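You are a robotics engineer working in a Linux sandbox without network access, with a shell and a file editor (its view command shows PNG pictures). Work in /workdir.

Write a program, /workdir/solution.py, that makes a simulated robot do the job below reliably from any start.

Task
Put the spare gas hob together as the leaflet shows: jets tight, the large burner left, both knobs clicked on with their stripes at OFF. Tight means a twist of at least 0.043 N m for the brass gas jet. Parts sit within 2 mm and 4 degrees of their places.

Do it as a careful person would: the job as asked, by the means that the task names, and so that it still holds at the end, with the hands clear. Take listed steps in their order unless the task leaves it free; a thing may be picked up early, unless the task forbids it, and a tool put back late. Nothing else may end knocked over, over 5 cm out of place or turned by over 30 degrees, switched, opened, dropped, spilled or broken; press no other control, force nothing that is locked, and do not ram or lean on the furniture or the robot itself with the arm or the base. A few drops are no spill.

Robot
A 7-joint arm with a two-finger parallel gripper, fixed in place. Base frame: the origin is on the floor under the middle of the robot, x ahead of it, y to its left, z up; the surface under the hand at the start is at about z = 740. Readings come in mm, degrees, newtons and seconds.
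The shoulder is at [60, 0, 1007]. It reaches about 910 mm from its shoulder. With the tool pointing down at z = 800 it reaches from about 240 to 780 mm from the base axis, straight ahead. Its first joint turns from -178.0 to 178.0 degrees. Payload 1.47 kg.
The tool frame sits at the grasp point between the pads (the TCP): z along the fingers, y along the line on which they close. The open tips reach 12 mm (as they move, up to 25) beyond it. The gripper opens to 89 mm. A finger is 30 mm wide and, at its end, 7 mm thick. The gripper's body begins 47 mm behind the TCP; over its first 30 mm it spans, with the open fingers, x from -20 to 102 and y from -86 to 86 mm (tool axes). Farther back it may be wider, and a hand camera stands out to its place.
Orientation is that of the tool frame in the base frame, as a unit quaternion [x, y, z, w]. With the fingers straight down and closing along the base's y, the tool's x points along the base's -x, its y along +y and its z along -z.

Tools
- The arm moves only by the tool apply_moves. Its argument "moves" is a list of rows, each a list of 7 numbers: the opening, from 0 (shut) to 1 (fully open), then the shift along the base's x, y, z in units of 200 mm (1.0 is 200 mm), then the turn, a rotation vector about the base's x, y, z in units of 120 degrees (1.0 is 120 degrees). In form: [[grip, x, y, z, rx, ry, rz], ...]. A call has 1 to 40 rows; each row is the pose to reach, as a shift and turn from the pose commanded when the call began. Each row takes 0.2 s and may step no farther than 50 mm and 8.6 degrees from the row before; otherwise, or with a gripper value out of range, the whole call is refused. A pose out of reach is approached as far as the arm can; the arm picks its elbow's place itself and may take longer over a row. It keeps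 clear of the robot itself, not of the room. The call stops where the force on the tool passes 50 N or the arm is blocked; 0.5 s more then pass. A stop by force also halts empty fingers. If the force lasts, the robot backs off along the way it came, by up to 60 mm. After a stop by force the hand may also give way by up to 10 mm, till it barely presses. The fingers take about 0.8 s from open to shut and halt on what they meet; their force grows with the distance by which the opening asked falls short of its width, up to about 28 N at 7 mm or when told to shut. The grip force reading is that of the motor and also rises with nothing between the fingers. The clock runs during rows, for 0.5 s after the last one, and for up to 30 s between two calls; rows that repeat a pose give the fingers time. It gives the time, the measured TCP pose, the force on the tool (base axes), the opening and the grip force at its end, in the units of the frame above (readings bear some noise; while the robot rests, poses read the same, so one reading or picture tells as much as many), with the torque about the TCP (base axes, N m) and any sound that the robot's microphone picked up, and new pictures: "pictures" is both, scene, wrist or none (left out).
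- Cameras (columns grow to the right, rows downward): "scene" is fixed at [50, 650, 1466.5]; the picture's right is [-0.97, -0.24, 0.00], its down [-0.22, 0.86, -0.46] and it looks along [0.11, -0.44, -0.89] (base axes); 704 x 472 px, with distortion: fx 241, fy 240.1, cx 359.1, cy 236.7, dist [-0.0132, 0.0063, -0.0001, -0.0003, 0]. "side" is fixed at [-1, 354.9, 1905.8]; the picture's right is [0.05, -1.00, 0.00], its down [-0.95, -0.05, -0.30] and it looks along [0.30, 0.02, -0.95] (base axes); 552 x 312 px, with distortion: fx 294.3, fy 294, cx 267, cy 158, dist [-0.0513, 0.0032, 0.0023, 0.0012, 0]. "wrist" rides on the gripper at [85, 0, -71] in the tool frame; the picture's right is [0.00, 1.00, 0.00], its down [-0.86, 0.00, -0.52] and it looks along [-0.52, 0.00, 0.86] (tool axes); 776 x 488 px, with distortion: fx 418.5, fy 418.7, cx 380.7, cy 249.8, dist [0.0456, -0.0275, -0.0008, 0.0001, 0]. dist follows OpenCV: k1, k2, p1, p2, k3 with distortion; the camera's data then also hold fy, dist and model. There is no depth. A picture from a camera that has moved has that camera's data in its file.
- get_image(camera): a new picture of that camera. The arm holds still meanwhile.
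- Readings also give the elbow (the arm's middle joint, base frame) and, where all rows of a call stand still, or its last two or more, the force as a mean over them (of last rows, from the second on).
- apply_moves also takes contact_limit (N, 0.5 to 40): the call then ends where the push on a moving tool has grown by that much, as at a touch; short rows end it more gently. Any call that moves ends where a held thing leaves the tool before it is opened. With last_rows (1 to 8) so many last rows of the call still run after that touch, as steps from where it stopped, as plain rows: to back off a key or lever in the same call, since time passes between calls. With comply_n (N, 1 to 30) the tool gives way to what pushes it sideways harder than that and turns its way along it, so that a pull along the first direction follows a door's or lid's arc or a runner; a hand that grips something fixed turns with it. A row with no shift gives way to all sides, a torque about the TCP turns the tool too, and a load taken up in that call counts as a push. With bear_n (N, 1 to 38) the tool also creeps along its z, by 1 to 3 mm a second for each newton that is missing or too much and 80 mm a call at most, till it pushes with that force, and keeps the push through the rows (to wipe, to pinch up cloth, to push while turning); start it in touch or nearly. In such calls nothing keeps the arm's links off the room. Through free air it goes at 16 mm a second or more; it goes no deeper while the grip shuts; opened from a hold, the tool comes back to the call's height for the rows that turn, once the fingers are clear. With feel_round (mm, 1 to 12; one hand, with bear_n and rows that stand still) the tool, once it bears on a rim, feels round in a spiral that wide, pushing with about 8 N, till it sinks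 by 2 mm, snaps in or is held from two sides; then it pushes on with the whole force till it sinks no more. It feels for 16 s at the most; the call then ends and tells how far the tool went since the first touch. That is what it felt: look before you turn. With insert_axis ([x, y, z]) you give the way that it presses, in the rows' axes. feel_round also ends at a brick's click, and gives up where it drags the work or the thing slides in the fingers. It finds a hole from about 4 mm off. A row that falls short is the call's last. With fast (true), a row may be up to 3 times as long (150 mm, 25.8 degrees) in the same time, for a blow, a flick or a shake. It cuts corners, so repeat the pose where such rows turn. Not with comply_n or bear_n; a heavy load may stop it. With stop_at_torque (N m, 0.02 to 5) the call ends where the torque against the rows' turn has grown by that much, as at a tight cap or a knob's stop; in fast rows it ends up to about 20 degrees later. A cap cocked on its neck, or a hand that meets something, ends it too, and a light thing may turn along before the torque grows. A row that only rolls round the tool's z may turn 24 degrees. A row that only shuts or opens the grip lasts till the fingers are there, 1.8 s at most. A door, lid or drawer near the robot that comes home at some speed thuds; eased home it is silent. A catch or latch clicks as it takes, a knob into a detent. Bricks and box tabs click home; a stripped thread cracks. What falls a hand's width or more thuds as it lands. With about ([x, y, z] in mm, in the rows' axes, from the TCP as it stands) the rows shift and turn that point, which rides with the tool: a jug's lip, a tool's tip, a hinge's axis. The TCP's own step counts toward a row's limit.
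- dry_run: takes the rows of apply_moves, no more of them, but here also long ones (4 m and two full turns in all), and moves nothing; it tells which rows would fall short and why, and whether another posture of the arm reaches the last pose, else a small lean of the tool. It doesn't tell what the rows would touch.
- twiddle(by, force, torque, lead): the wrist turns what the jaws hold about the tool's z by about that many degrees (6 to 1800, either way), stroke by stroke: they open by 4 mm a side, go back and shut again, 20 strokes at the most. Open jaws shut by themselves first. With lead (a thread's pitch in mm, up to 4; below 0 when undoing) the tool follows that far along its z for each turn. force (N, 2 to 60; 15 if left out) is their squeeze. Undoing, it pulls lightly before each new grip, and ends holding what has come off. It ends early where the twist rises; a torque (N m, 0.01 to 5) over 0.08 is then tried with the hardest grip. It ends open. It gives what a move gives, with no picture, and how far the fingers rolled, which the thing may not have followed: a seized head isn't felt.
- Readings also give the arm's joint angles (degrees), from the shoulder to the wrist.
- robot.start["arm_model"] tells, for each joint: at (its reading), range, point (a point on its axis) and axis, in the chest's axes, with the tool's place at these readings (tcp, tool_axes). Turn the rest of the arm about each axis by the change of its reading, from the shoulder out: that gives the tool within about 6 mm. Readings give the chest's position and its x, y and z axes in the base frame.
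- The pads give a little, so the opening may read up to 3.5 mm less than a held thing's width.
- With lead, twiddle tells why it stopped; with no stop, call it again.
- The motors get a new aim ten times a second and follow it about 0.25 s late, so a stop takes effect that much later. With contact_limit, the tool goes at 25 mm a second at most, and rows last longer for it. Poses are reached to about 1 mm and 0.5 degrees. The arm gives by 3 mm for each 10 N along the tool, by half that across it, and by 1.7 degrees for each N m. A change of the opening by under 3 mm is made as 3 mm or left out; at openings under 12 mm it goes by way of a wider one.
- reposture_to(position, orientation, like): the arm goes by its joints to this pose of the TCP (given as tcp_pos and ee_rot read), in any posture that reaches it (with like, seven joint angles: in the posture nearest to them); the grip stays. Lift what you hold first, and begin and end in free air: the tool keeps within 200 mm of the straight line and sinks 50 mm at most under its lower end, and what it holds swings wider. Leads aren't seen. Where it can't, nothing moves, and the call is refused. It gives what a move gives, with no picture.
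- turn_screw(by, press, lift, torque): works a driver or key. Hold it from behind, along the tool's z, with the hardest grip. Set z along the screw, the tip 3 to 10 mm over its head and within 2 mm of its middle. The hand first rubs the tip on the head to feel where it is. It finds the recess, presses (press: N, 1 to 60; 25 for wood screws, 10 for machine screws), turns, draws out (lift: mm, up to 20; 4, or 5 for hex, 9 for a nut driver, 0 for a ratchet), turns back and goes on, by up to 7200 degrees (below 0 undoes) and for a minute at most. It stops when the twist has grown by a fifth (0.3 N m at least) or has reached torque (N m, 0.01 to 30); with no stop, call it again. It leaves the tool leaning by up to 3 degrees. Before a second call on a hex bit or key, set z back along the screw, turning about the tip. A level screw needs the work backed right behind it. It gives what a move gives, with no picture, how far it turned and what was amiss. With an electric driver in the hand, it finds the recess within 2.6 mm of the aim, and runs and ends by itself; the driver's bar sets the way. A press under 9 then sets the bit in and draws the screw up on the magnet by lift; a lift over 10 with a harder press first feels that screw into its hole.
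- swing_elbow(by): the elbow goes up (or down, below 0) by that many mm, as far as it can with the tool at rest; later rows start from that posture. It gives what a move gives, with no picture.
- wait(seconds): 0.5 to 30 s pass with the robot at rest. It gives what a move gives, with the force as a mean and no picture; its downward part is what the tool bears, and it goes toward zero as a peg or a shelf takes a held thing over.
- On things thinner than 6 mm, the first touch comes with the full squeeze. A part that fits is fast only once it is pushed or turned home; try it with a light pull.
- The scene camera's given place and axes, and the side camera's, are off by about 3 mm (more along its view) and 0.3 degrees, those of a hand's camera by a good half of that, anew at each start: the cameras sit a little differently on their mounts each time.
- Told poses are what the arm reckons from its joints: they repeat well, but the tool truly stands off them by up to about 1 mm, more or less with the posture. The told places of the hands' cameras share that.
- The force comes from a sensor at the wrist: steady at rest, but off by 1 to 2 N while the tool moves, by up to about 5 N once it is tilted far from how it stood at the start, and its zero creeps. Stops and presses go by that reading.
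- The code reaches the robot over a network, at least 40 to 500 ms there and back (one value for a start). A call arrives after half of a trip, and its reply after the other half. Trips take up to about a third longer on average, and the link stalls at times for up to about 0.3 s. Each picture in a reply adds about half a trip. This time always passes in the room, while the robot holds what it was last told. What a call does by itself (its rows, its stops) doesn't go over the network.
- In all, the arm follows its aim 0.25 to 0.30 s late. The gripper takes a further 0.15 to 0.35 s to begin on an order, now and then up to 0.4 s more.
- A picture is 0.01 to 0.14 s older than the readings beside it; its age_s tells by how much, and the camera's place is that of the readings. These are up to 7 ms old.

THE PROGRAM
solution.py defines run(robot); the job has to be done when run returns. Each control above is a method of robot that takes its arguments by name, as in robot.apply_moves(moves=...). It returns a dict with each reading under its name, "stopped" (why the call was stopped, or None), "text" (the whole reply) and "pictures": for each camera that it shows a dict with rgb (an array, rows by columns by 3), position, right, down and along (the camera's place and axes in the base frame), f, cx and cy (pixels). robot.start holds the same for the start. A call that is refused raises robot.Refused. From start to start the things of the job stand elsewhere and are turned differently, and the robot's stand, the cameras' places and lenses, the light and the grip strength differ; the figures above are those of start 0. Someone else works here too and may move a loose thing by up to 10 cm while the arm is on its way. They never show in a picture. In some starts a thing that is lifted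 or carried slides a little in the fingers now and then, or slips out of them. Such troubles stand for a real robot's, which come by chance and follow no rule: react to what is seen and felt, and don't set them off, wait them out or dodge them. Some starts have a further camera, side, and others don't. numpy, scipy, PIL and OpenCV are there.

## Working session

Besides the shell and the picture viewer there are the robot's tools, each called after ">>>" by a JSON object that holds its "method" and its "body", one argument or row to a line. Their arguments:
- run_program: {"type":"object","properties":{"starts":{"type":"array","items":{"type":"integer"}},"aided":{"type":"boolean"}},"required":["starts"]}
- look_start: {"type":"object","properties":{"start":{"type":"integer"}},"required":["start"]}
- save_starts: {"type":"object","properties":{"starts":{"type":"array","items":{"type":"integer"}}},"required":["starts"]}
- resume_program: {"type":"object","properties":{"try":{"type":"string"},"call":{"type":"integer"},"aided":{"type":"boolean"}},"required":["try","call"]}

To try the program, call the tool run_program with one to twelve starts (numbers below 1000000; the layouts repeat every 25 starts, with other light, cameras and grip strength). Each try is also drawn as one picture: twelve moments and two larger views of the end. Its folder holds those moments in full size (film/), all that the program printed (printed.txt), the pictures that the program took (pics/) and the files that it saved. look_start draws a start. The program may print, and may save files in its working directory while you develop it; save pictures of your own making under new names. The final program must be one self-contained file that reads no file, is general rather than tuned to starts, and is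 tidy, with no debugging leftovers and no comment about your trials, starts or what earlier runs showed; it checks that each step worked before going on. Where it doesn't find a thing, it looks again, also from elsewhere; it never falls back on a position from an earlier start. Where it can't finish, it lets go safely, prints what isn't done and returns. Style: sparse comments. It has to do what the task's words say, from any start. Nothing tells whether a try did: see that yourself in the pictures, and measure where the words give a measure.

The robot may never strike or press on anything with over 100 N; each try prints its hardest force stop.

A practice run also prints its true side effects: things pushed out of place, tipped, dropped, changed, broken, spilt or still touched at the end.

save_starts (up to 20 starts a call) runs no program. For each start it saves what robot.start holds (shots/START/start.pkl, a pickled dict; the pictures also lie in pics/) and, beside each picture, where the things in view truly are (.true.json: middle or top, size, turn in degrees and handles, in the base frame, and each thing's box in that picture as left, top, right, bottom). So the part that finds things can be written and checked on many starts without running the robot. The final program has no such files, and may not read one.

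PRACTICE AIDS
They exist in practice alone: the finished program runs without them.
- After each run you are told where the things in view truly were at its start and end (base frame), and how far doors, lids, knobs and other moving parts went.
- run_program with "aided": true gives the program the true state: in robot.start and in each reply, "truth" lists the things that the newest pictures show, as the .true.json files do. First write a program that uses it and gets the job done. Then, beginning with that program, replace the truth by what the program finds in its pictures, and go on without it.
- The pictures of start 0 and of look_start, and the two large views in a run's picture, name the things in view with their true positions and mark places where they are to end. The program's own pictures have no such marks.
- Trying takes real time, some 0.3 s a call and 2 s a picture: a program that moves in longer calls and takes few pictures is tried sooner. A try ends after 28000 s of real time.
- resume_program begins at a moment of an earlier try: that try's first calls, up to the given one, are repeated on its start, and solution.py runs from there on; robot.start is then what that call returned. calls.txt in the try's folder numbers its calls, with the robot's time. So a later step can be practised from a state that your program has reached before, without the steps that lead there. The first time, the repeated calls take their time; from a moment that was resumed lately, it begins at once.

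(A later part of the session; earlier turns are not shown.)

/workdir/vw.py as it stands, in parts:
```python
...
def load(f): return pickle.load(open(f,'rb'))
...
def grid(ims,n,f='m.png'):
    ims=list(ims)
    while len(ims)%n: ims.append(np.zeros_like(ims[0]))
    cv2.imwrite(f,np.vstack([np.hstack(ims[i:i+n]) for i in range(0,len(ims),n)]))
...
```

View /workdir/m.png

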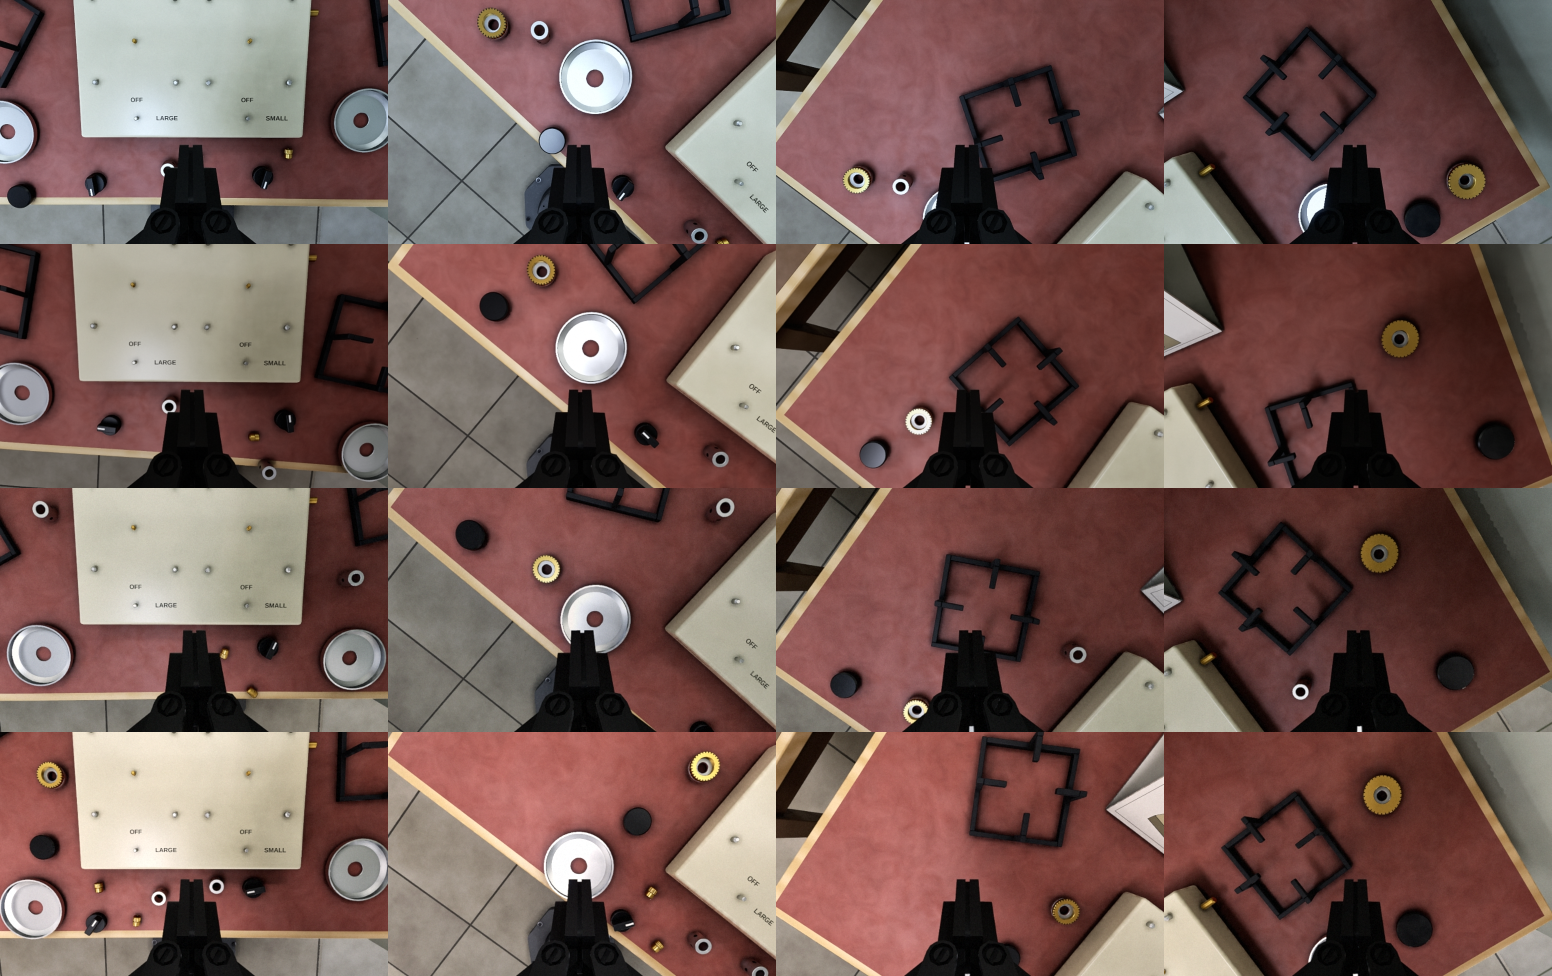

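```bash
cd /workdir && ls && cat base.py
```

```text
ba.py
base.py
cal0.pkl
e1.py
e2.py
e_stand.py
lay.py
lay2.py
m.png
m2.png
pics
runs
shots
solution.py
start0
vw.py
import numpy as np, cv2, pickle
from scipy.spatial.transform import Rotation as Rot, Slerp
def Rz(a): return Rot.from_euler('z',a,degrees=True).as_matrix()
def Ry(a): return Rot.from_euler('y',a,degrees=True).as_matrix()
def Rx(a): return Rot.from_euler('x',a,degrees=True).as_matrix()
def wrap(a): return (a+180)%360-180
def tool(yaw,pitch=0.): return Rz(yaw)@Ry(-pitch)@np.diag([1.,-1,-1])
def heading(R): return np.degrees(np.arctan2(R[0,1],-R[1,1]))
CAM=np.array([85,0,-71.]); CAMDIR=np.array([-.518,0,.8555])
SH=np.array([60.,0,1007]); Z=np.array([0,0,1.])
def azim(p): return np.degrees(np.arctan2(p[1],p[0]-60))
def radius(p): return np.hypot(p[1],p[0]-60)
def rotvec(R): return Rot.from_matrix(R).as_rotvec(degrees=True)
def unvec(v): return Rot.from_rotvec(v,degrees=True).as_matrix()
def tip(w): return np.interp(w,[0,13,25,36,53,71,89],[24.1,24.9,24.9,24.3,22.2,18.4,12])
class Kin:
    def __init__(s,start):
        m=start['arm_model']; s.q0=np.array(m['at']); s.rng=np.array(m['range'])
        c=np.array(start['chest position']); s.pt=np.array(m['point'])+c; s.ax=np.array(m['axis']); s.ax/=np.linalg.norm(s.ax,axis=1)[:,None]
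        s.p0=np.array(start['tcp_pos']); s.R0=Rot.from_quat(start['ee_rot']).as_matrix()
    def fk(s,q):
        R=np.eye(3); t=np.zeros(3); A=[];P=[]
        for i in range(7):
            A.append(R@s.ax[i]); P.append(R@s.pt[i]+t)
            Ri=cv2.Rodrigues(s.ax[i]*np.radians(q[i]-s.q0[i]))[0]
            t=t+R@(s.pt[i]-Ri@s.pt[i]); R=R@Ri
        return R@s.p0+t,R@s.R0,np.array(A),np.array(P)
    def ik(s,p,R,q=None):
        if q is None:
            az=azim(p); q=np.array([az,20,0,90,0,70,wrap(az-heading(R))])
        q=np.array(q,float)
        for it in range(80):
            pp,RR,A,P=s.fk(q)
            e=np.r_[(p-pp)/300,cv2.Rodrigues(R@RR.T)[0].ravel()]
            J=np.vstack([np.cross(A,pp-P).T/300,A.T])
            Ji=J.T@np.linalg.inv(J@J.T+1e-4*np.eye(6))
            n=np.zeros(7); n[2]=-np.radians(q[2])*.3
            d=Ji@e+(n-Ji@(J@n))*(it<60)
            d*=min(1,.3/max(1e-9,abs(d).max()))
            q=np.clip(q+np.degrees(d),s.rng[:,0]+2,s.rng[:,1]-2); q[3]=min(q[3],178)
            if abs(d).max()<1e-4: break
        return q,np.linalg.norm(e)*300
class Arm:
    def __init__(s,robot):
        s.r=robot; s.last=robot.start; s.g=min(1,s.last['width']/89)
        if s.last['grasp_force']>10: s.g=0
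        if 'arm_model' in s.last: s.k=Kin(robot.start)
        s.sync()
    @property
    def mp(s): return np.array(s.last['tcp_pos'])
    @property
    def mR(s): return Rot.from_quat(s.last['ee_rot']).as_matrix()
    def sync(s): s.p,s.R,s.n=s.mp,s.mR,1
    def send(s,poses,g=None,say=False,free=True,**kw):
        g=s.g if g is None else g
        rows=[[float(x) for x in (g,*((p-s.p)/200),*(rotvec(R@s.R.T)/120))] for p,R in poses]
        p0=s.p; s.last=s.r.apply_moves(moves=rows,**kw); s.g=g
        s.p,s.R=poses[-1]; d=s.p-p0
        if s.last['stopped'] and 'contact_limit' in kw and np.linalg.norm(d)>0:
            d/=np.linalg.norm(d); s.p=p0+d*((s.mp-p0)@d)
        elif s.last['stopped'] or 'out of reach' in s.last['text'] or 'bear_n' in kw or 'comply_n' in kw: s.sync()
        elif free and np.linalg.norm(d)>1:
            s.n+=1; k=max(.2,1/s.n); s.p=s.p+k*(s.mp-s.p); s.R=unvec(k*rotvec(s.mR@s.R.T))@s.R
        if say or s.last['stopped'] or 'out of reach' in s.last['text']: s.say()
        return s.last
    def go(s,p=None,R=None,step=45,hold=0,**kw):
        p=s.p if p is None else np.array(p,float); R=s.R if R is None else R
        rv=rotvec(R@s.R.T); n=int(max(1,np.ceil(np.linalg.norm(p-s.p)/step),np.ceil(np.linalg.norm(rv)/8)))
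        poses=[(s.p+(p-s.p)*k/n,unvec(rv*k/n)@s.R) for k in range(1,n+1)]
        return s.send(poses+poses[-1:]*hold,**kw)
    def arc(s,p,R,**kw):
        f=lambda p,R: np.array([azim(p),radius(p),p[2],wrap(heading(R)-azim(p))])
        a,b=f(s.p,s.R),f(p,R); Ta=Rz(-heading(s.R))@s.R; rv=rotvec(Rz(-heading(R))@R@Ta.T); d=b-a
        n=int(max(1,np.ceil(np.linalg.norm([np.radians(d[0])*max(a[1],b[1]),d[1],d[2]])/45),np.ceil(np.hypot(d[0]+d[3],np.linalg.norm(rv))/8)))
        P=[]
        for k in range(1,n+1):
            c=a+d*k/n; P.append((Rz(c[0])@[c[1],0,c[2]]+[60,0,0],Rz(c[0]+c[3])@unvec(rv*k/n)@Ta))
        while len(P)>20: s.send(P[:18],g=kw.get('g')); P=P[18:]
        return s.send(P,**kw)
    def grip(s,w,**kw): return s.send([(s.p,s.R)],g=min(1,w/89),**kw)
    def down(s,d,lim=2,step=1.5): 
        r=s.go(s.p-Z*d,step=step,contact_limit=lim)
        if not r['stopped']: s.say()
        return r
    def jump(s,p,R):
        q,e=s.k.ik(p,R)
        s.last=s.r.reposture_to(position=[float(x) for x in p],orientation=[float(x) for x in Rot.from_matrix(R).as_quat()],like=[float(x) for x in q])
        s.sync()
    def say(s,tag=''):
        l=s.last
        known=('time','tcp_pos','ee_rot','force:','moment','width','grasp_force','joint angles','elbow','chest','joints allow','mean force')
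        ex=[t.replace('the force on the tool changed by as much as was asked; the commanded pose now lies on the row\'s line, as far along as the tool got','TOUCH') for t in l['text'].split('\n') if not t.startswith(known)]
        print(tag,'t',l['time'],'p',l['tcp_pos'],'e',(s.mp-s.p).round(1),'F',l['force'],'M',l['moment'],'w',l['width'],l['grasp_force'],'q',np.round(l['joint angles']).astype(int).tolist(),*ex)
    def snap(s,name,cam='wrist'):
        r=s.r.get_image(camera=cam); im=r['pictures'][cam]; s.T=r.get('truth',[])
        pickle.dump(dict(im=im,p=s.mp,R=s.mR,cp=s.p,cR=s.R,w=s.last['width'],T=s.T),open(name+'.pkl','wb'))
        return im
    def truth(s,name,near):
        T=sorted([t for t in s.T if name in t['name']],key=lambda t:np.linalg.norm(np.array(t['centre'][:2])-near[:2]))
        if T: print('TRUTH',name,T[0]['centre'],T[0]['yaw'],T[0]['tilt'],T[0]['foot_top_z'])
        return T[0] if T else None
def cam_at(target,R,dist,up=0):
    return np.array(target)-R@(Ry(up)@CAMDIR)*dist-R@CAM
HY=-41.12; HC=np.array([446,379,790.])+Rz(-41)@[-11.22,30.88,0]
W=lambda *v: HC+Rz(HY)@np.array(v,float)
def slack(p,R):
    d=p-R[:,2]*246.8-SH; a=d@R[:,2]
    return 648-np.hypot(a,np.linalg.norm(d-a*R[:,2])-76)
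def view(t,dist,yaw=None,pitch=25):
    yaw=azim(t) if yaw is None else yaw
    for k in range(pitch,56,5):
        R=tool(yaw,k); p=cam_at(t,R,dist)
        if slack(p,R)>15: break
    return p,R
def home(a,az):
    p=Rz(az)@[400,0,1000]+[60,0,0]
    a.last=a.r.reposture_to(position=p.tolist(),orientation=Rot.from_matrix(tool(az)).as_quat().tolist(),like=[float(az),0,0,115,0,65,0]); a.sync()
```

```bash
cd /workdir && cat vw.py && cat ba.py && cat e2.py && cat lay2.py
```

```text
import pickle,cv2,numpy as np,json
def load(f): return pickle.load(open(f,'rb'))
def proj(im,P):
    P=np.atleast_2d(P)-im['position']; x=P@im['right']/(P@im['along']); y=P@im['down']/(P@im['along'])
    k1,k2,p1,p2,k3=im.get('dist',[0]*5); r=x*x+y*y; g=1+k1*r+k2*r*r+k3*r**3
    return np.c_[im['cx']+im['f']*(x*g+2*p1*x*y+p2*(r+2*x*x)),im['cy']+im.get('fy',im['f'])*(y*g+p1*(r+2*y*y)+2*p2*x*y)]
def crop(im,P,mm,out=400,gamma=1):
    u=proj(im,P)[0]; d=(np.array(P)-im['position'])@im['along']; s=out/(mm*im['f']/d)
    M=np.array([[s,0,out/2-s*u[0]],[0,s,out/2-s*u[1]]])
    o=cv2.warpAffine(im['rgb'][...,::-1],M,(out,out),flags=cv2.INTER_CUBIC)
    return (255*(o/255.)**gamma).astype(np.uint8)
def grid(ims,n,f='m.png'):
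    ims=list(ims)
    while len(ims)%n: ims.append(np.zeros_like(ims[0]))
    cv2.imwrite(f,np.vstack([np.hstack(ims[i:i+n]) for i in range(0,len(ims),n)]))
def ortho(im,c,yaw,z,sx,sy,res):
    from base import Rz
    xs=np.arange(-sx/2,sx/2+1e-6,res); ys=np.arange(sy/2,-sy/2-1e-6,-res)
    X,Y=np.meshgrid(xs,ys); P=np.c_[X.ravel(),Y.ravel(),0*X.ravel()]@Rz(yaw).T+[c[0],c[1],z]
    u=proj(im,P).astype(np.float32).reshape(*X.shape,2)
    return cv2.remap(im['rgb'],u[...,0],u[...,1],cv2.INTER_LINEAR),P.reshape(*X.shape,3)
from vw import *
from base import *
from scipy.optimize import least_squares
d='runs/005_start0/'
V=[load(f'{d}hob{i}.pkl') for i in range(13)]
yaw=-41.; c=np.array([446,379,790.])+Rz(yaw)@[-12,0,0]
F={'o1':(-88,-57,20),'o2':(88,-57,20),'l':(-40,-86,36),'s':(135.5,-86,36)}
obs=[];o=[]
for i,v in enumerate(V):
    im=v['im']
    for n,(x,y,w) in F.items():
        a,P=ortho(im,c+Rz(yaw)@[x,y,0],yaw,790,w+16,22,.2)
        g=cv2.GaussianBlur(a.astype(np.float32).mean(2),(0,0),1)
        if (cv2.erode(g,np.ones((1,1)))<25).mean()>.2 or (a.max(2)==0).any(): continue
        bg=cv2.morphologyEx(g,cv2.MORPH_CLOSE,np.ones((21,21)))
        if bg.min()<.6*bg.max(): continue
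        dk=1-g/bg; m=np.maximum(cv2.dilate(dk,np.ones((31,21))),.5*dk.max())
        wt=np.clip((dk/m-.3)/.4,0,1)
        p=(P*wt[...,None]).sum((0,1))/wt.sum()
        obs.append((i,n,proj(im,p)[0])); print(i,n,(Rz(-yaw)@(p-c)).round(2),round(wt.sum()*.04))
    for n,x in (('s1',-88),('s2',88)):
        a,P=ortho(im,c+Rz(yaw)@[x,32,0],yaw,794,24,24,.2)
        if (a.max(2)==0).any(): continue
        a=a.astype(np.float32); s=(a[...,0]-a[...,2])/(a[...,0]+10)
        s-=np.median(s); wt=np.clip((s/np.percentile(s,98)-.3)/.3,0,1)
        if s.max()<.2: continue
        o.append(np.hstack([a[...,::-1],np.dstack([wt*255]*3)]).astype(np.uint8))
        p=(P*wt[...,None]).sum((0,1))/wt.sum()
        obs.append((i,n,proj(im,p)[0])); print(i,n,(Rz(-yaw)@(p-c)).round(2),round(wt.sum()*.04))
grid(o,6)
names=['o1','o2','l','s','s1','s2']
def fix(v,x):
    im=dict(v['im']); R=v['R']; D=R@Rot.from_rotvec(x[3:6],degrees=True).as_matrix()@R.T
    im['position']=im['position']+R@x[:3]
    for k in('right','down','along'): im[k]=D@im[k]
    im['f']*=1+x[6]; im['fy']*=1+x[6]
    return im
def res(x):
    P=dict(zip(names,x[7:].reshape(-1,3)))
    r=[(proj(fix(V[i],x),c+Rz(yaw)@P[n])[0]-u)*np.linalg.norm(V[i]['im']['position']-c-Rz(yaw)@P[n])/418 for i,n,u in obs]
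    return np.r_[np.ravel(r),x[6]*1000]
x0=np.r_[np.zeros(7),np.ravel([(*F[n][:2],0) for n in names[:4]]),-88,32,4,88,32,4]
s=least_squares(res,x0,loss='soft_l1',f_scale=.3)
print(s.x[:7].round(3)); print(s.x[7:].reshape(-1,3).round(2))
for (i,n,u),r in zip(obs,s.fun[:-1].reshape(-1,2)): print(i,n,r.round(2),end='; ')
pickle.dump(s.x,open('cal0.pkl','wb'))
def run(robot):
    a=Arm(robot)
    T=list(robot.start['truth'])
    hob=[t for t in T if t['name']=='spare gas hob'][0]
    hy=hob['yaw']; c=np.array([*hob['centre'][:2],790.])+Rz(hy)@[-11.2,30.9,0]
    W=lambda *v: c+Rz(hy)@np.array(v,float)
    home(a,azim(a.p)); a.say()
    a.arc(*view(W(0,-130,0),340,hy+90),g=0); a.snap('s0')
    for i,(x,y,rel,pitch,d) in enumerate([(20,-70,-75,25,230),(20,-70,0,25,200),(20,-70,0,0,190),(20,-70,75,25,230)]):
        p,R=view(W(x,y,0),d,hy+90+rel,pitch); a.arc(p,R); a.snap(f'c{i}')
    for i,(x,y) in enumerate([(-300,-220),(-420,-20),(300,-220),(420,-20)]):
        p,R=view(W(x,y,-50),350); 
        if i==2: a.arc(*view(W(0,-200,0),300))
        a.arc(p,R); a.snap(f's{i+1}')
    T=[t for t in T if 'hob' not in t['name']]
    T.sort(key=lambda t:azim(t['centre']))
    for i,t in enumerate(T):
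        q=np.array([*t['centre'][:2],t['foot_top_z'][1]])
        d=230 if 'support' in t['name'] else 200 if 'ring' in t['name'] else 170
        p,R=view(q,d)
        a.arc(p*[1,1,0]+Z*max(p[2],880),R,g=.5); a.go(p); a.snap(f'p{i}'); a.go(p*[1,1,0]+Z*max(p[2],880))
    print([ (t['centre'],(Rz(-hy)@(np.array(t['centre'])-c)).round(),t['yaw']-hy) for t in robot.get_image(camera='scene')['truth'] if 'leaflet' in t['name']])
import json,glob,pickle,numpy as np
from base import *
def things(i):
    th={}
    for f in glob.glob(f'shots/{i}/pics/*.true.json'):
        for t in json.load(open(f))['things']: th[(t['name'],tuple(t['centre']))]=t
    return list(th.values())
if __name__=='__main__':
  allp={}
  for i in range(16):
    T=things(i); hob=[t for t in T if t['name']=='spare gas hob'][0]
    H=Rz(hob['yaw']); c=np.array(hob['centre'])+H@[-11.2,30.9,0]
    r=lambda p: round(np.hypot(p[0]-60,p[1]))
    print(i,'studs',r(c+H@[-88,0,0]),r(c+H@[88,0,0]),'relaz',round(wrap(azim(c)-hob['yaw']-90)),' '.join(f"{t['name'].split()[-1][:3]}{r(t['centre'])}" for t in sorted(T,key=lambda t:t['name']) if t is not hob and (r(t['centre'])>690 or r(t['centre'])<340)))
    for t in T:
        allp.setdefault(t['name'],[]).append(H.T@(np.array(t['centre'])-c))
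  for k,v in allp.items(): v=np.array(v); print(k,len(v),v.min(0).round()[:2],v.max(0).round()[:2],'absx',abs(v[:,0]).min().round())
```

```bash
cd /workdir && cat e_stand.py && echo ------- && cat e1.py && ls runs shots/0 shots/0/pics && python3 -c "
import pickle
s=pickle.load(open('shots/1/start.pkl','rb'))
print(s.keys()); print(s['pictures'].keys()); print({k:(v if k!='rgb' else v.shape) for k,v in s['pictures']['wrist'].items()}); print(s['arm_model']); print(s['text'])"
```

```text
import numpy as np, cv2, pickle
from scipy.spatial.transform import Rotation as Rot, Slerp
def Rz(a): return Rot.from_euler('z',a,degrees=True).as_matrix()
def Ry(a): return Rot.from_euler('y',a,degrees=True).as_matrix()
def Rx(a): return Rot.from_euler('x',a,degrees=True).as_matrix()
def wrap(a): return (a+180)%360-180
def tool(yaw,pitch=0.): return Rz(yaw)@Ry(-pitch)@np.diag([1.,-1,-1])
def heading(R): return np.degrees(np.arctan2(R[0,1],-R[1,1]))
CAM=np.array([85,0,-71.]); CAMDIR=np.array([-.518,0,.8555])
SH=np.array([60.,0,1007]); Z=np.array([0,0,1.])
def azim(p): return np.degrees(np.arctan2(p[1],p[0]-60))
def radius(p): return np.hypot(p[1],p[0]-60)
def rotvec(R): return Rot.from_matrix(R).as_rotvec(degrees=True)
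def unvec(v): return Rot.from_rotvec(v,degrees=True).as_matrix()
def tip(w): return np.interp(w,[0,13,25,36,53,71,89],[24.1,24.9,24.9,24.3,22.2,18.4,12])
class Kin:
    def __init__(s,start):
        m=start['arm_model']; s.q0=np.array(m['at']); s.rng=np.array(m['range'])
        c=np.array(start['chest position']); s.pt=np.array(m['point'])+c; s.ax=np.array(m['axis']); s.ax/=np.linalg.norm(s.ax,axis=1)[:,None]
        s.p0=np.array(start['tcp_pos']); s.R0=Rot.from_quat(start['ee_rot']).as_matrix()
    def fk(s,q):
        R=np.eye(3); t=np.zeros(3); A=[];P=[]
        for i in range(7):
            A.append(R@s.ax[i]); P.append(R@s.pt[i]+t)
            Ri=cv2.Rodrigues(s.ax[i]*np.radians(q[i]-s.q0[i]))[0]
            t=t+R@(s.pt[i]-Ri@s.pt[i]); R=R@Ri
        return R@s.p0+t,R@s.R0,np.array(A),np.array(P)
    def ik(s,p,R,q=None):
        if q is None:
            az=azim(p); q=np.array([az,20,0,90,0,70,wrap(az-heading(R))])
        q=np.array(q,float)
        for it in range(80):
            pp,RR,A,P=s.fk(q)
            e=np.r_[(p-pp)/300,cv2.Rodrigues(R@RR.T)[0].ravel()]
            J=np.vstack([np.cross(A,pp-P).T/300,A.T])
            Ji=J.T@np.linalg.inv(J@J.T+1e-4*np.eye(6))
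            n=np.zeros(7); n[2]=-np.radians(q[2])*.3
            d=Ji@e+(n-Ji@(J@n))*(it<60)
            d*=min(1,.3/max(1e-9,abs(d).max()))
            q=np.clip(q+np.degrees(d),s.rng[:,0]+2,s.rng[:,1]-2); q[3]=min(q[3],178)
            if abs(d).max()<1e-4: break
        return q,np.linalg.norm(e)*300
class Arm:
    def __init__(s,robot):
        s.r=robot; s.last=robot.start; s.g=min(1,s.last['width']/89)
        if s.last['grasp_force']>10: s.g=0
        if 'arm_model' in s.last: s.k=Kin(robot.start)
        s.sync()
    @property
    def mp(s): return np.array(s.last['tcp_pos'])
    @property
    def mR(s): return Rot.from_quat(s.last['ee_rot']).as_matrix()
    def sync(s): s.p,s.R,s.n=s.mp,s.mR,1
    def send(s,poses,g=None,say=False,free=True,**kw):
        g=s.g if g is None else g
        rows=[[float(x) for x in (g,*((p-s.p)/200),*(rotvec(R@s.R.T)/120))] for p,R in poses]
        p0=s.p; s.last=s.r.apply_moves(moves=rows,**kw); s.g=g
        s.p,s.R=poses[-1]; d=s.p-p0
        if s.last['stopped'] and 'contact_limit' in kw and np.linalg.norm(d)>0:
            d/=np.linalg.norm(d); s.p=p0+d*((s.mp-p0)@d)
        elif s.last['stopped'] or 'out of reach' in s.last['text'] or 'bear_n' in kw or 'comply_n' in kw: s.sync()
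        elif free and np.linalg.norm(d)>1:
            s.n+=1; k=max(.2,1/s.n); s.p=s.p+k*(s.mp-s.p); s.R=unvec(k*rotvec(s.mR@s.R.T))@s.R
        if say or s.last['stopped'] or 'out of reach' in s.last['text']: s.say()
        return s.last
    def go(s,p=None,R=None,step=45,hold=0,**kw):
        p=s.p if p is None else np.array(p,float); R=s.R if R is None else R
        rv=rotvec(R@s.R.T); n=int(max(1,np.ceil(np.linalg.norm(p-s.p)/step),np.ceil(np.linalg.norm(rv)/8)))
        poses=[(s.p+(p-s.p)*k/n,unvec(rv*k/n)@s.R) for k in range(1,n+1)]
        return s.send(poses+poses[-1:]*hold,**kw)
    def arc(s,p,R,**kw):
        f=lambda p,R: np.array([azim(p),radius(p),p[2],wrap(heading(R)-azim(p))])
        a,b=f(s.p,s.R),f(p,R); Ta=Rz(-heading(s.R))@s.R; rv=rotvec(Rz(-heading(R))@R@Ta.T); d=b-a
        n=int(max(1,np.ceil(np.linalg.norm([np.radians(d[0])*max(a[1],b[1]),d[1],d[2]])/45),np.ceil(np.hypot(d[0]+d[3],np.linalg.norm(rv))/8)))
        P=[]
        for k in range(1,n+1):
            c=a+d*k/n; P.append((Rz(c[0])@[c[1],0,c[2]]+[60,0,0],Rz(c[0]+c[3])@unvec(rv*k/n)@Ta))
        while len(P)>20: s.send(P[:18],g=kw.get('g')); P=P[18:]
        return s.send(P,**kw)
    def grip(s,w,**kw): return s.send([(s.p,s.R)],g=min(1,w/89),**kw)
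    def down(s,d,lim=2,step=1.5): 
        r=s.go(s.p-Z*d,step=step,contact_limit=lim)
        if not r['stopped']: s.say()
        return r
    def jump(s,p,R):
        q,e=s.k.ik(p,R)
        s.last=s.r.reposture_to(position=[float(x) for x in p],orientation=[float(x) for x in Rot.from_matrix(R).as_quat()],like=[float(x) for x in q])
        s.sync()
    def say(s,tag=''):
        l=s.last
        known=('time','tcp_pos','ee_rot','force:','moment','width','grasp_force','joint angles','elbow','chest','joints allow','mean force')
        ex=[t.replace('the force on the tool changed by as much as was asked; the commanded pose now lies on the row\'s line, as far along as the tool got','TOUCH') for t in l['text'].split('\n') if not t.startswith(known)]
        print(tag,'t',l['time'],'p',l['tcp_pos'],'e',(s.mp-s.p).round(1),'F',l['force'],'M',l['moment'],'w',l['width'],l['grasp_force'],'q',np.round(l['joint angles']).astype(int).tolist(),*ex)
    def snap(s,name,cam='wrist'):
        r=s.r.get_image(camera=cam); im=r['pictures'][cam]; s.T=r.get('truth',[])
        pickle.dump(dict(im=im,p=s.mp,R=s.mR,cp=s.p,cR=s.R,w=s.last['width'],T=s.T),open(name+'.pkl','wb'))
        return im
    def truth(s,name,near):
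        T=sorted([t for t in s.T if name in t['name']],key=lambda t:np.linalg.norm(np.array(t['centre'][:2])-near[:2]))
        if T: print('TRUTH',name,T[0]['centre'],T[0]['yaw'],T[0]['tilt'],T[0]['foot_top_z'])
        return T[0] if T else None
def cam_at(target,R,dist,up=0):
    return np.array(target)-R@(Ry(up)@CAMDIR)*dist-R@CAM
HY=-41.12; HC=np.array([446,379,790.])+Rz(-41)@[-11.22,30.88,0]
W=lambda *v: HC+Rz(HY)@np.array(v,float)
def stand(a,p,bore,tag):
    a.arc(p+Z*110,tool(bore),g=.3); a.go([*p[:2],766]); a.grip(0,say=True)
    a.go(a.p+Z*100)
    hd=HY+180; s=W(0,-100,0)
    a.arc(s+Z*70,tool(hd)); a.go(s+Z*31); a.down(9)
    a.grip(26); a.go(a.p+Z*40)
    R=tool(hd,25); a.go(cam_at(s,R,140),R); a.snap(tag+'0')
    a.truth('jet',s); p=s+Z*7
    R=tool(hd,70); u=Rz(hd)@[1,0,0]
    tcp=s-u*3.0-R@[-15,0,24.9]
    a.go(tcp+Z*40,R); a.go(tcp+Z*5); a.down(9); a.go(a.p+Z*1)
    a.grip(0,say=True); a.snap(tag+'1')
    off=a.R.T@(p-a.p); print('off',off)
    a.go(a.p+Z*40); R=tool(hd,-20); a.go(s+Z*30-R@off,R); a.snap(tag+'2'); a.truth('jet',s)
    a.go(s+Z*14-R@off,R); a.down(9)
    a.grip(26); a.go(a.p+Z*40)
    R=tool(HY+90,25); a.arc(cam_at(s,R,140),R); a.snap(tag+'3')
    return np.array(a.truth('jet',s)['centre'])
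def run(robot):
    a=Arm(robot)
    a.jump(np.array([376,163,900.]),tool(34))
    p=stand(a,np.array([376,163,747.]),34,'a')
    R=tool(HY+90); a.go(p+Z*50,R); a.go([*p[:2],790+25+5],R); a.grip(0,say=True); a.snap('a4')
    a.go(a.p+Z*25); st=W(-88,0,0); a.go(st+Z*50); a.go(st+Z*42,R); a.snap('a5'); a.truth('jet',st)
    a.down(12); a.snap('a6'); a.truth('jet',st)
-------
def look(a,name,p,tag,yaw=None,d=150):
    p=np.array(p,float); yaw=azim(p) if yaw is None else yaw
    R=tool(yaw,25); a.arc(cam_at(p,R,d)*[1,1,0]+Z*max(880,cam_at(p,R,d)[2]),R); a.go(cam_at(p,R,d)); a.snap(tag); t=a.truth(name,p)
    return np.array(t['centre']),t['yaw']
def put(a,name,st,off,z0,dz,R,tag,feel=3):
    a.go(a.p*[1,1,0]+Z*890); a.arc((st+off)*[1,1,0]+Z*890,R); a.go(st+off+Z*(z0+4)); a.snap(tag+'h'); a.truth(name,st)
    r=a.down(4+dz+3,2); a.snap(tag+'t'); a.truth(name,st)
    if a.p[2]>st[2]+off[2]+z0-dz+1.5:
        a.send([(a.p,a.R)]*3,bear_n=4,feel_round=feel,say=True); a.down(dz+3,2); a.snap(tag+'u'); a.truth(name,st)

def run(robot):
    a=Arm(robot); st=np.array([390.7,467.2,790]); sp=st+Rz(HY)@[0,-118,0]
    a.go(a.p+Z*30,g=.3)
    p,y=look(a,'knob',[132,337,760],'knob'); y+=90; R=tool(y)
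    a.go([*p[:2],820],R); a.snap('knoba'); a.go([*p[:2],795]); a.down(25); a.go(a.p+Z*2); a.grip(0,say=True); a.snap('knobg'); h=a.p[2]-740
    a.go(a.p+Z*100); R=tool(HY+90); a.arc(sp+Z*(h+40),R); a.go(sp+Z*(h+15)); a.snap('knobh'); a.truth('knob',sp)
    a.down(16); a.snap('knobt'); a.truth('knob',sp)
    a.send([(a.p,a.R)]*3,bear_n=4,feel_round=2,say=True); a.snap('knobu'); a.truth('knob',sp)
    for f in (8,15,22,30):
        a.down(12,f,1); a.snap('knobv'); a.truth('knob',sp)
    a.go(a.p+Z*4,step=1,contact_limit=4,say=True)
    a.grip(24); a.go(a.p+Z*60); look(a,'knob',sp+Z*30,'knobe')
runs:
003_start0
004_start0
005_start0
006_start0
007_start0
008_start0
009_start0
010_start0
011_start0
012_start0
013_start0
014_start0
015_start0
016_start0
017_start1
017_start10
017_start13
017_start3

shots/0:
pics
start.pkl

shots/0/pics:
000_scene.json
000_scene.png
000_scene.true.json
000_side.json
000_side.png
000_side.true.json
000_wrist.json
000_wrist.png
000_wrist.true.json
dict_keys(['stopped', 'text', 'time', 'tcp_pos', 'ee_rot', 'force', 'moment', 'width', 'grasp_force', 'joint angles', 'elbow', 'chest position', 'chest axes', 'pictures', 'arm_model'])
dict_keys(['scene', 'wrist', 'side'])
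{'position': array([ 322.7,   36.6, 1158.6]), 'right': array([ 0.0023,  1.    , -0.003 ]), 'down': array([ 8.558e-01, -5.000e-04,  5.172e-01]), 'along': array([ 0.5172, -0.0038, -0.8558]), 'f': 418.5, 'cx': 380.7, 'cy': 249.8, 'fy': 418.7, 'dist': array([ 0.0456, -0.0275, -0.0008,  0.0001,  0.    ]), 'model': 'radial', 'age_s': 0.017, 'rgb': (488, 776, 3)}
{'at': [79.96, -46.56, -47.37, 118.62, -32.53, 95.96, -140.37], 'range': [[-175.0, 175.0], [-116.0, 118.0], [-175.0, 175.0], [-3.0, 181.0], [-175.0, 175.0], [-95.0, 178.0], [-175.0, 175.0]], 'point': [[60.0, 0.0, 0.0], [60.0, 0.0, 0.0], [22.9, -209.5, 201.5], [65.2, -192.1, 227.3], [349.5, -11.9, 327.4], [349.5, -11.9, 327.4], [408.1, 36.2, 230.3]], 'axis': [[0.0, 0.0, 1.0], [-0.9847, 0.1743, 0.0], [-0.1266, -0.715, 0.6876], [-0.5787, 0.6162, 0.5342], [0.7678, 0.6324, 0.1024], [-0.6357, 0.772, -0.0008], [-0.0006, -0.0015, -1.0]], 'slides': [False, False, False, False, False, False, False], 'tcp': [408.0, 36.0, 80.5], 'tool_axes': [[-1.0, 0.0028, 0.0006], [0.0028, 1.0, -0.0015], [-0.0006, -0.0015, -1.0]]}
time: 0.0
tcp_pos: [407.9, 36.0, 1087.5]
ee_rot: [0.002, 1.0, -0.001, 0.0]
force: [0.0, 0.0, 0.0]
moment: [0.0, 0.0, 0.0]
width: 88.9
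grasp_force: 0.1
joint angles: [80.0, -46.6, -47.4, 118.6, -32.5, 96.0, -140.4]
elbow: [65.0, -192.1, 1234.1]
chest position: [0.0, 0.0, 1007.1]
chest axes: [[1.0, 0.0002, 0.0], [-0.0002, 1.0, 0.0], [0.0, 0.0, 1.0]]
```

View /workdir/start0/pics/000_scene.png

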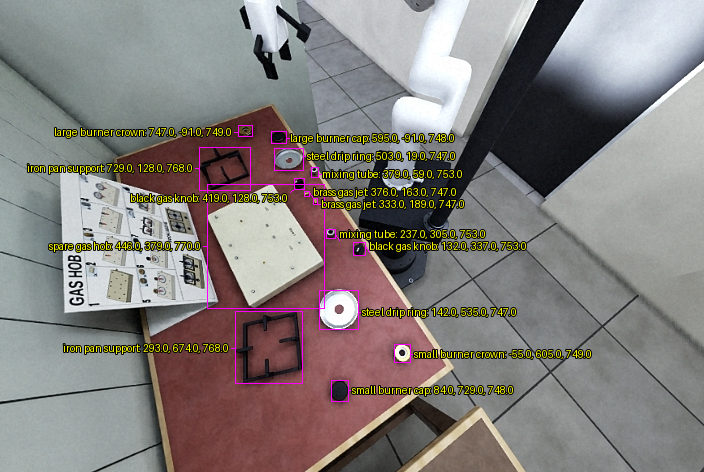

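```bash
cd /workdir && python3 -c "
from vw import *
ims=[]
for s in (1,3):
    for n in ('s0','s1','s2','s3','s4','c1'):
        ims.append(cv2.resize(load(f'runs/017_start{s}/{n}.pkl')['im']['rgb'][...,::-1],None,fx=.8,fy=.8,interpolation=cv2.INTER_AREA))
grid(ims,3)
import pickle
ims=[]
for s in range(16):
    p=pickle.load(open(f'shots/{s}/start.pkl','rb'))['pictures']
    ims.append(cv2.resize(p['scene']['rgb'][...,::-1],(470,315),interpolation=cv2.INTER_AREA))
grid(ims,4,'m2.png')
"
```

```text
(no output)
```

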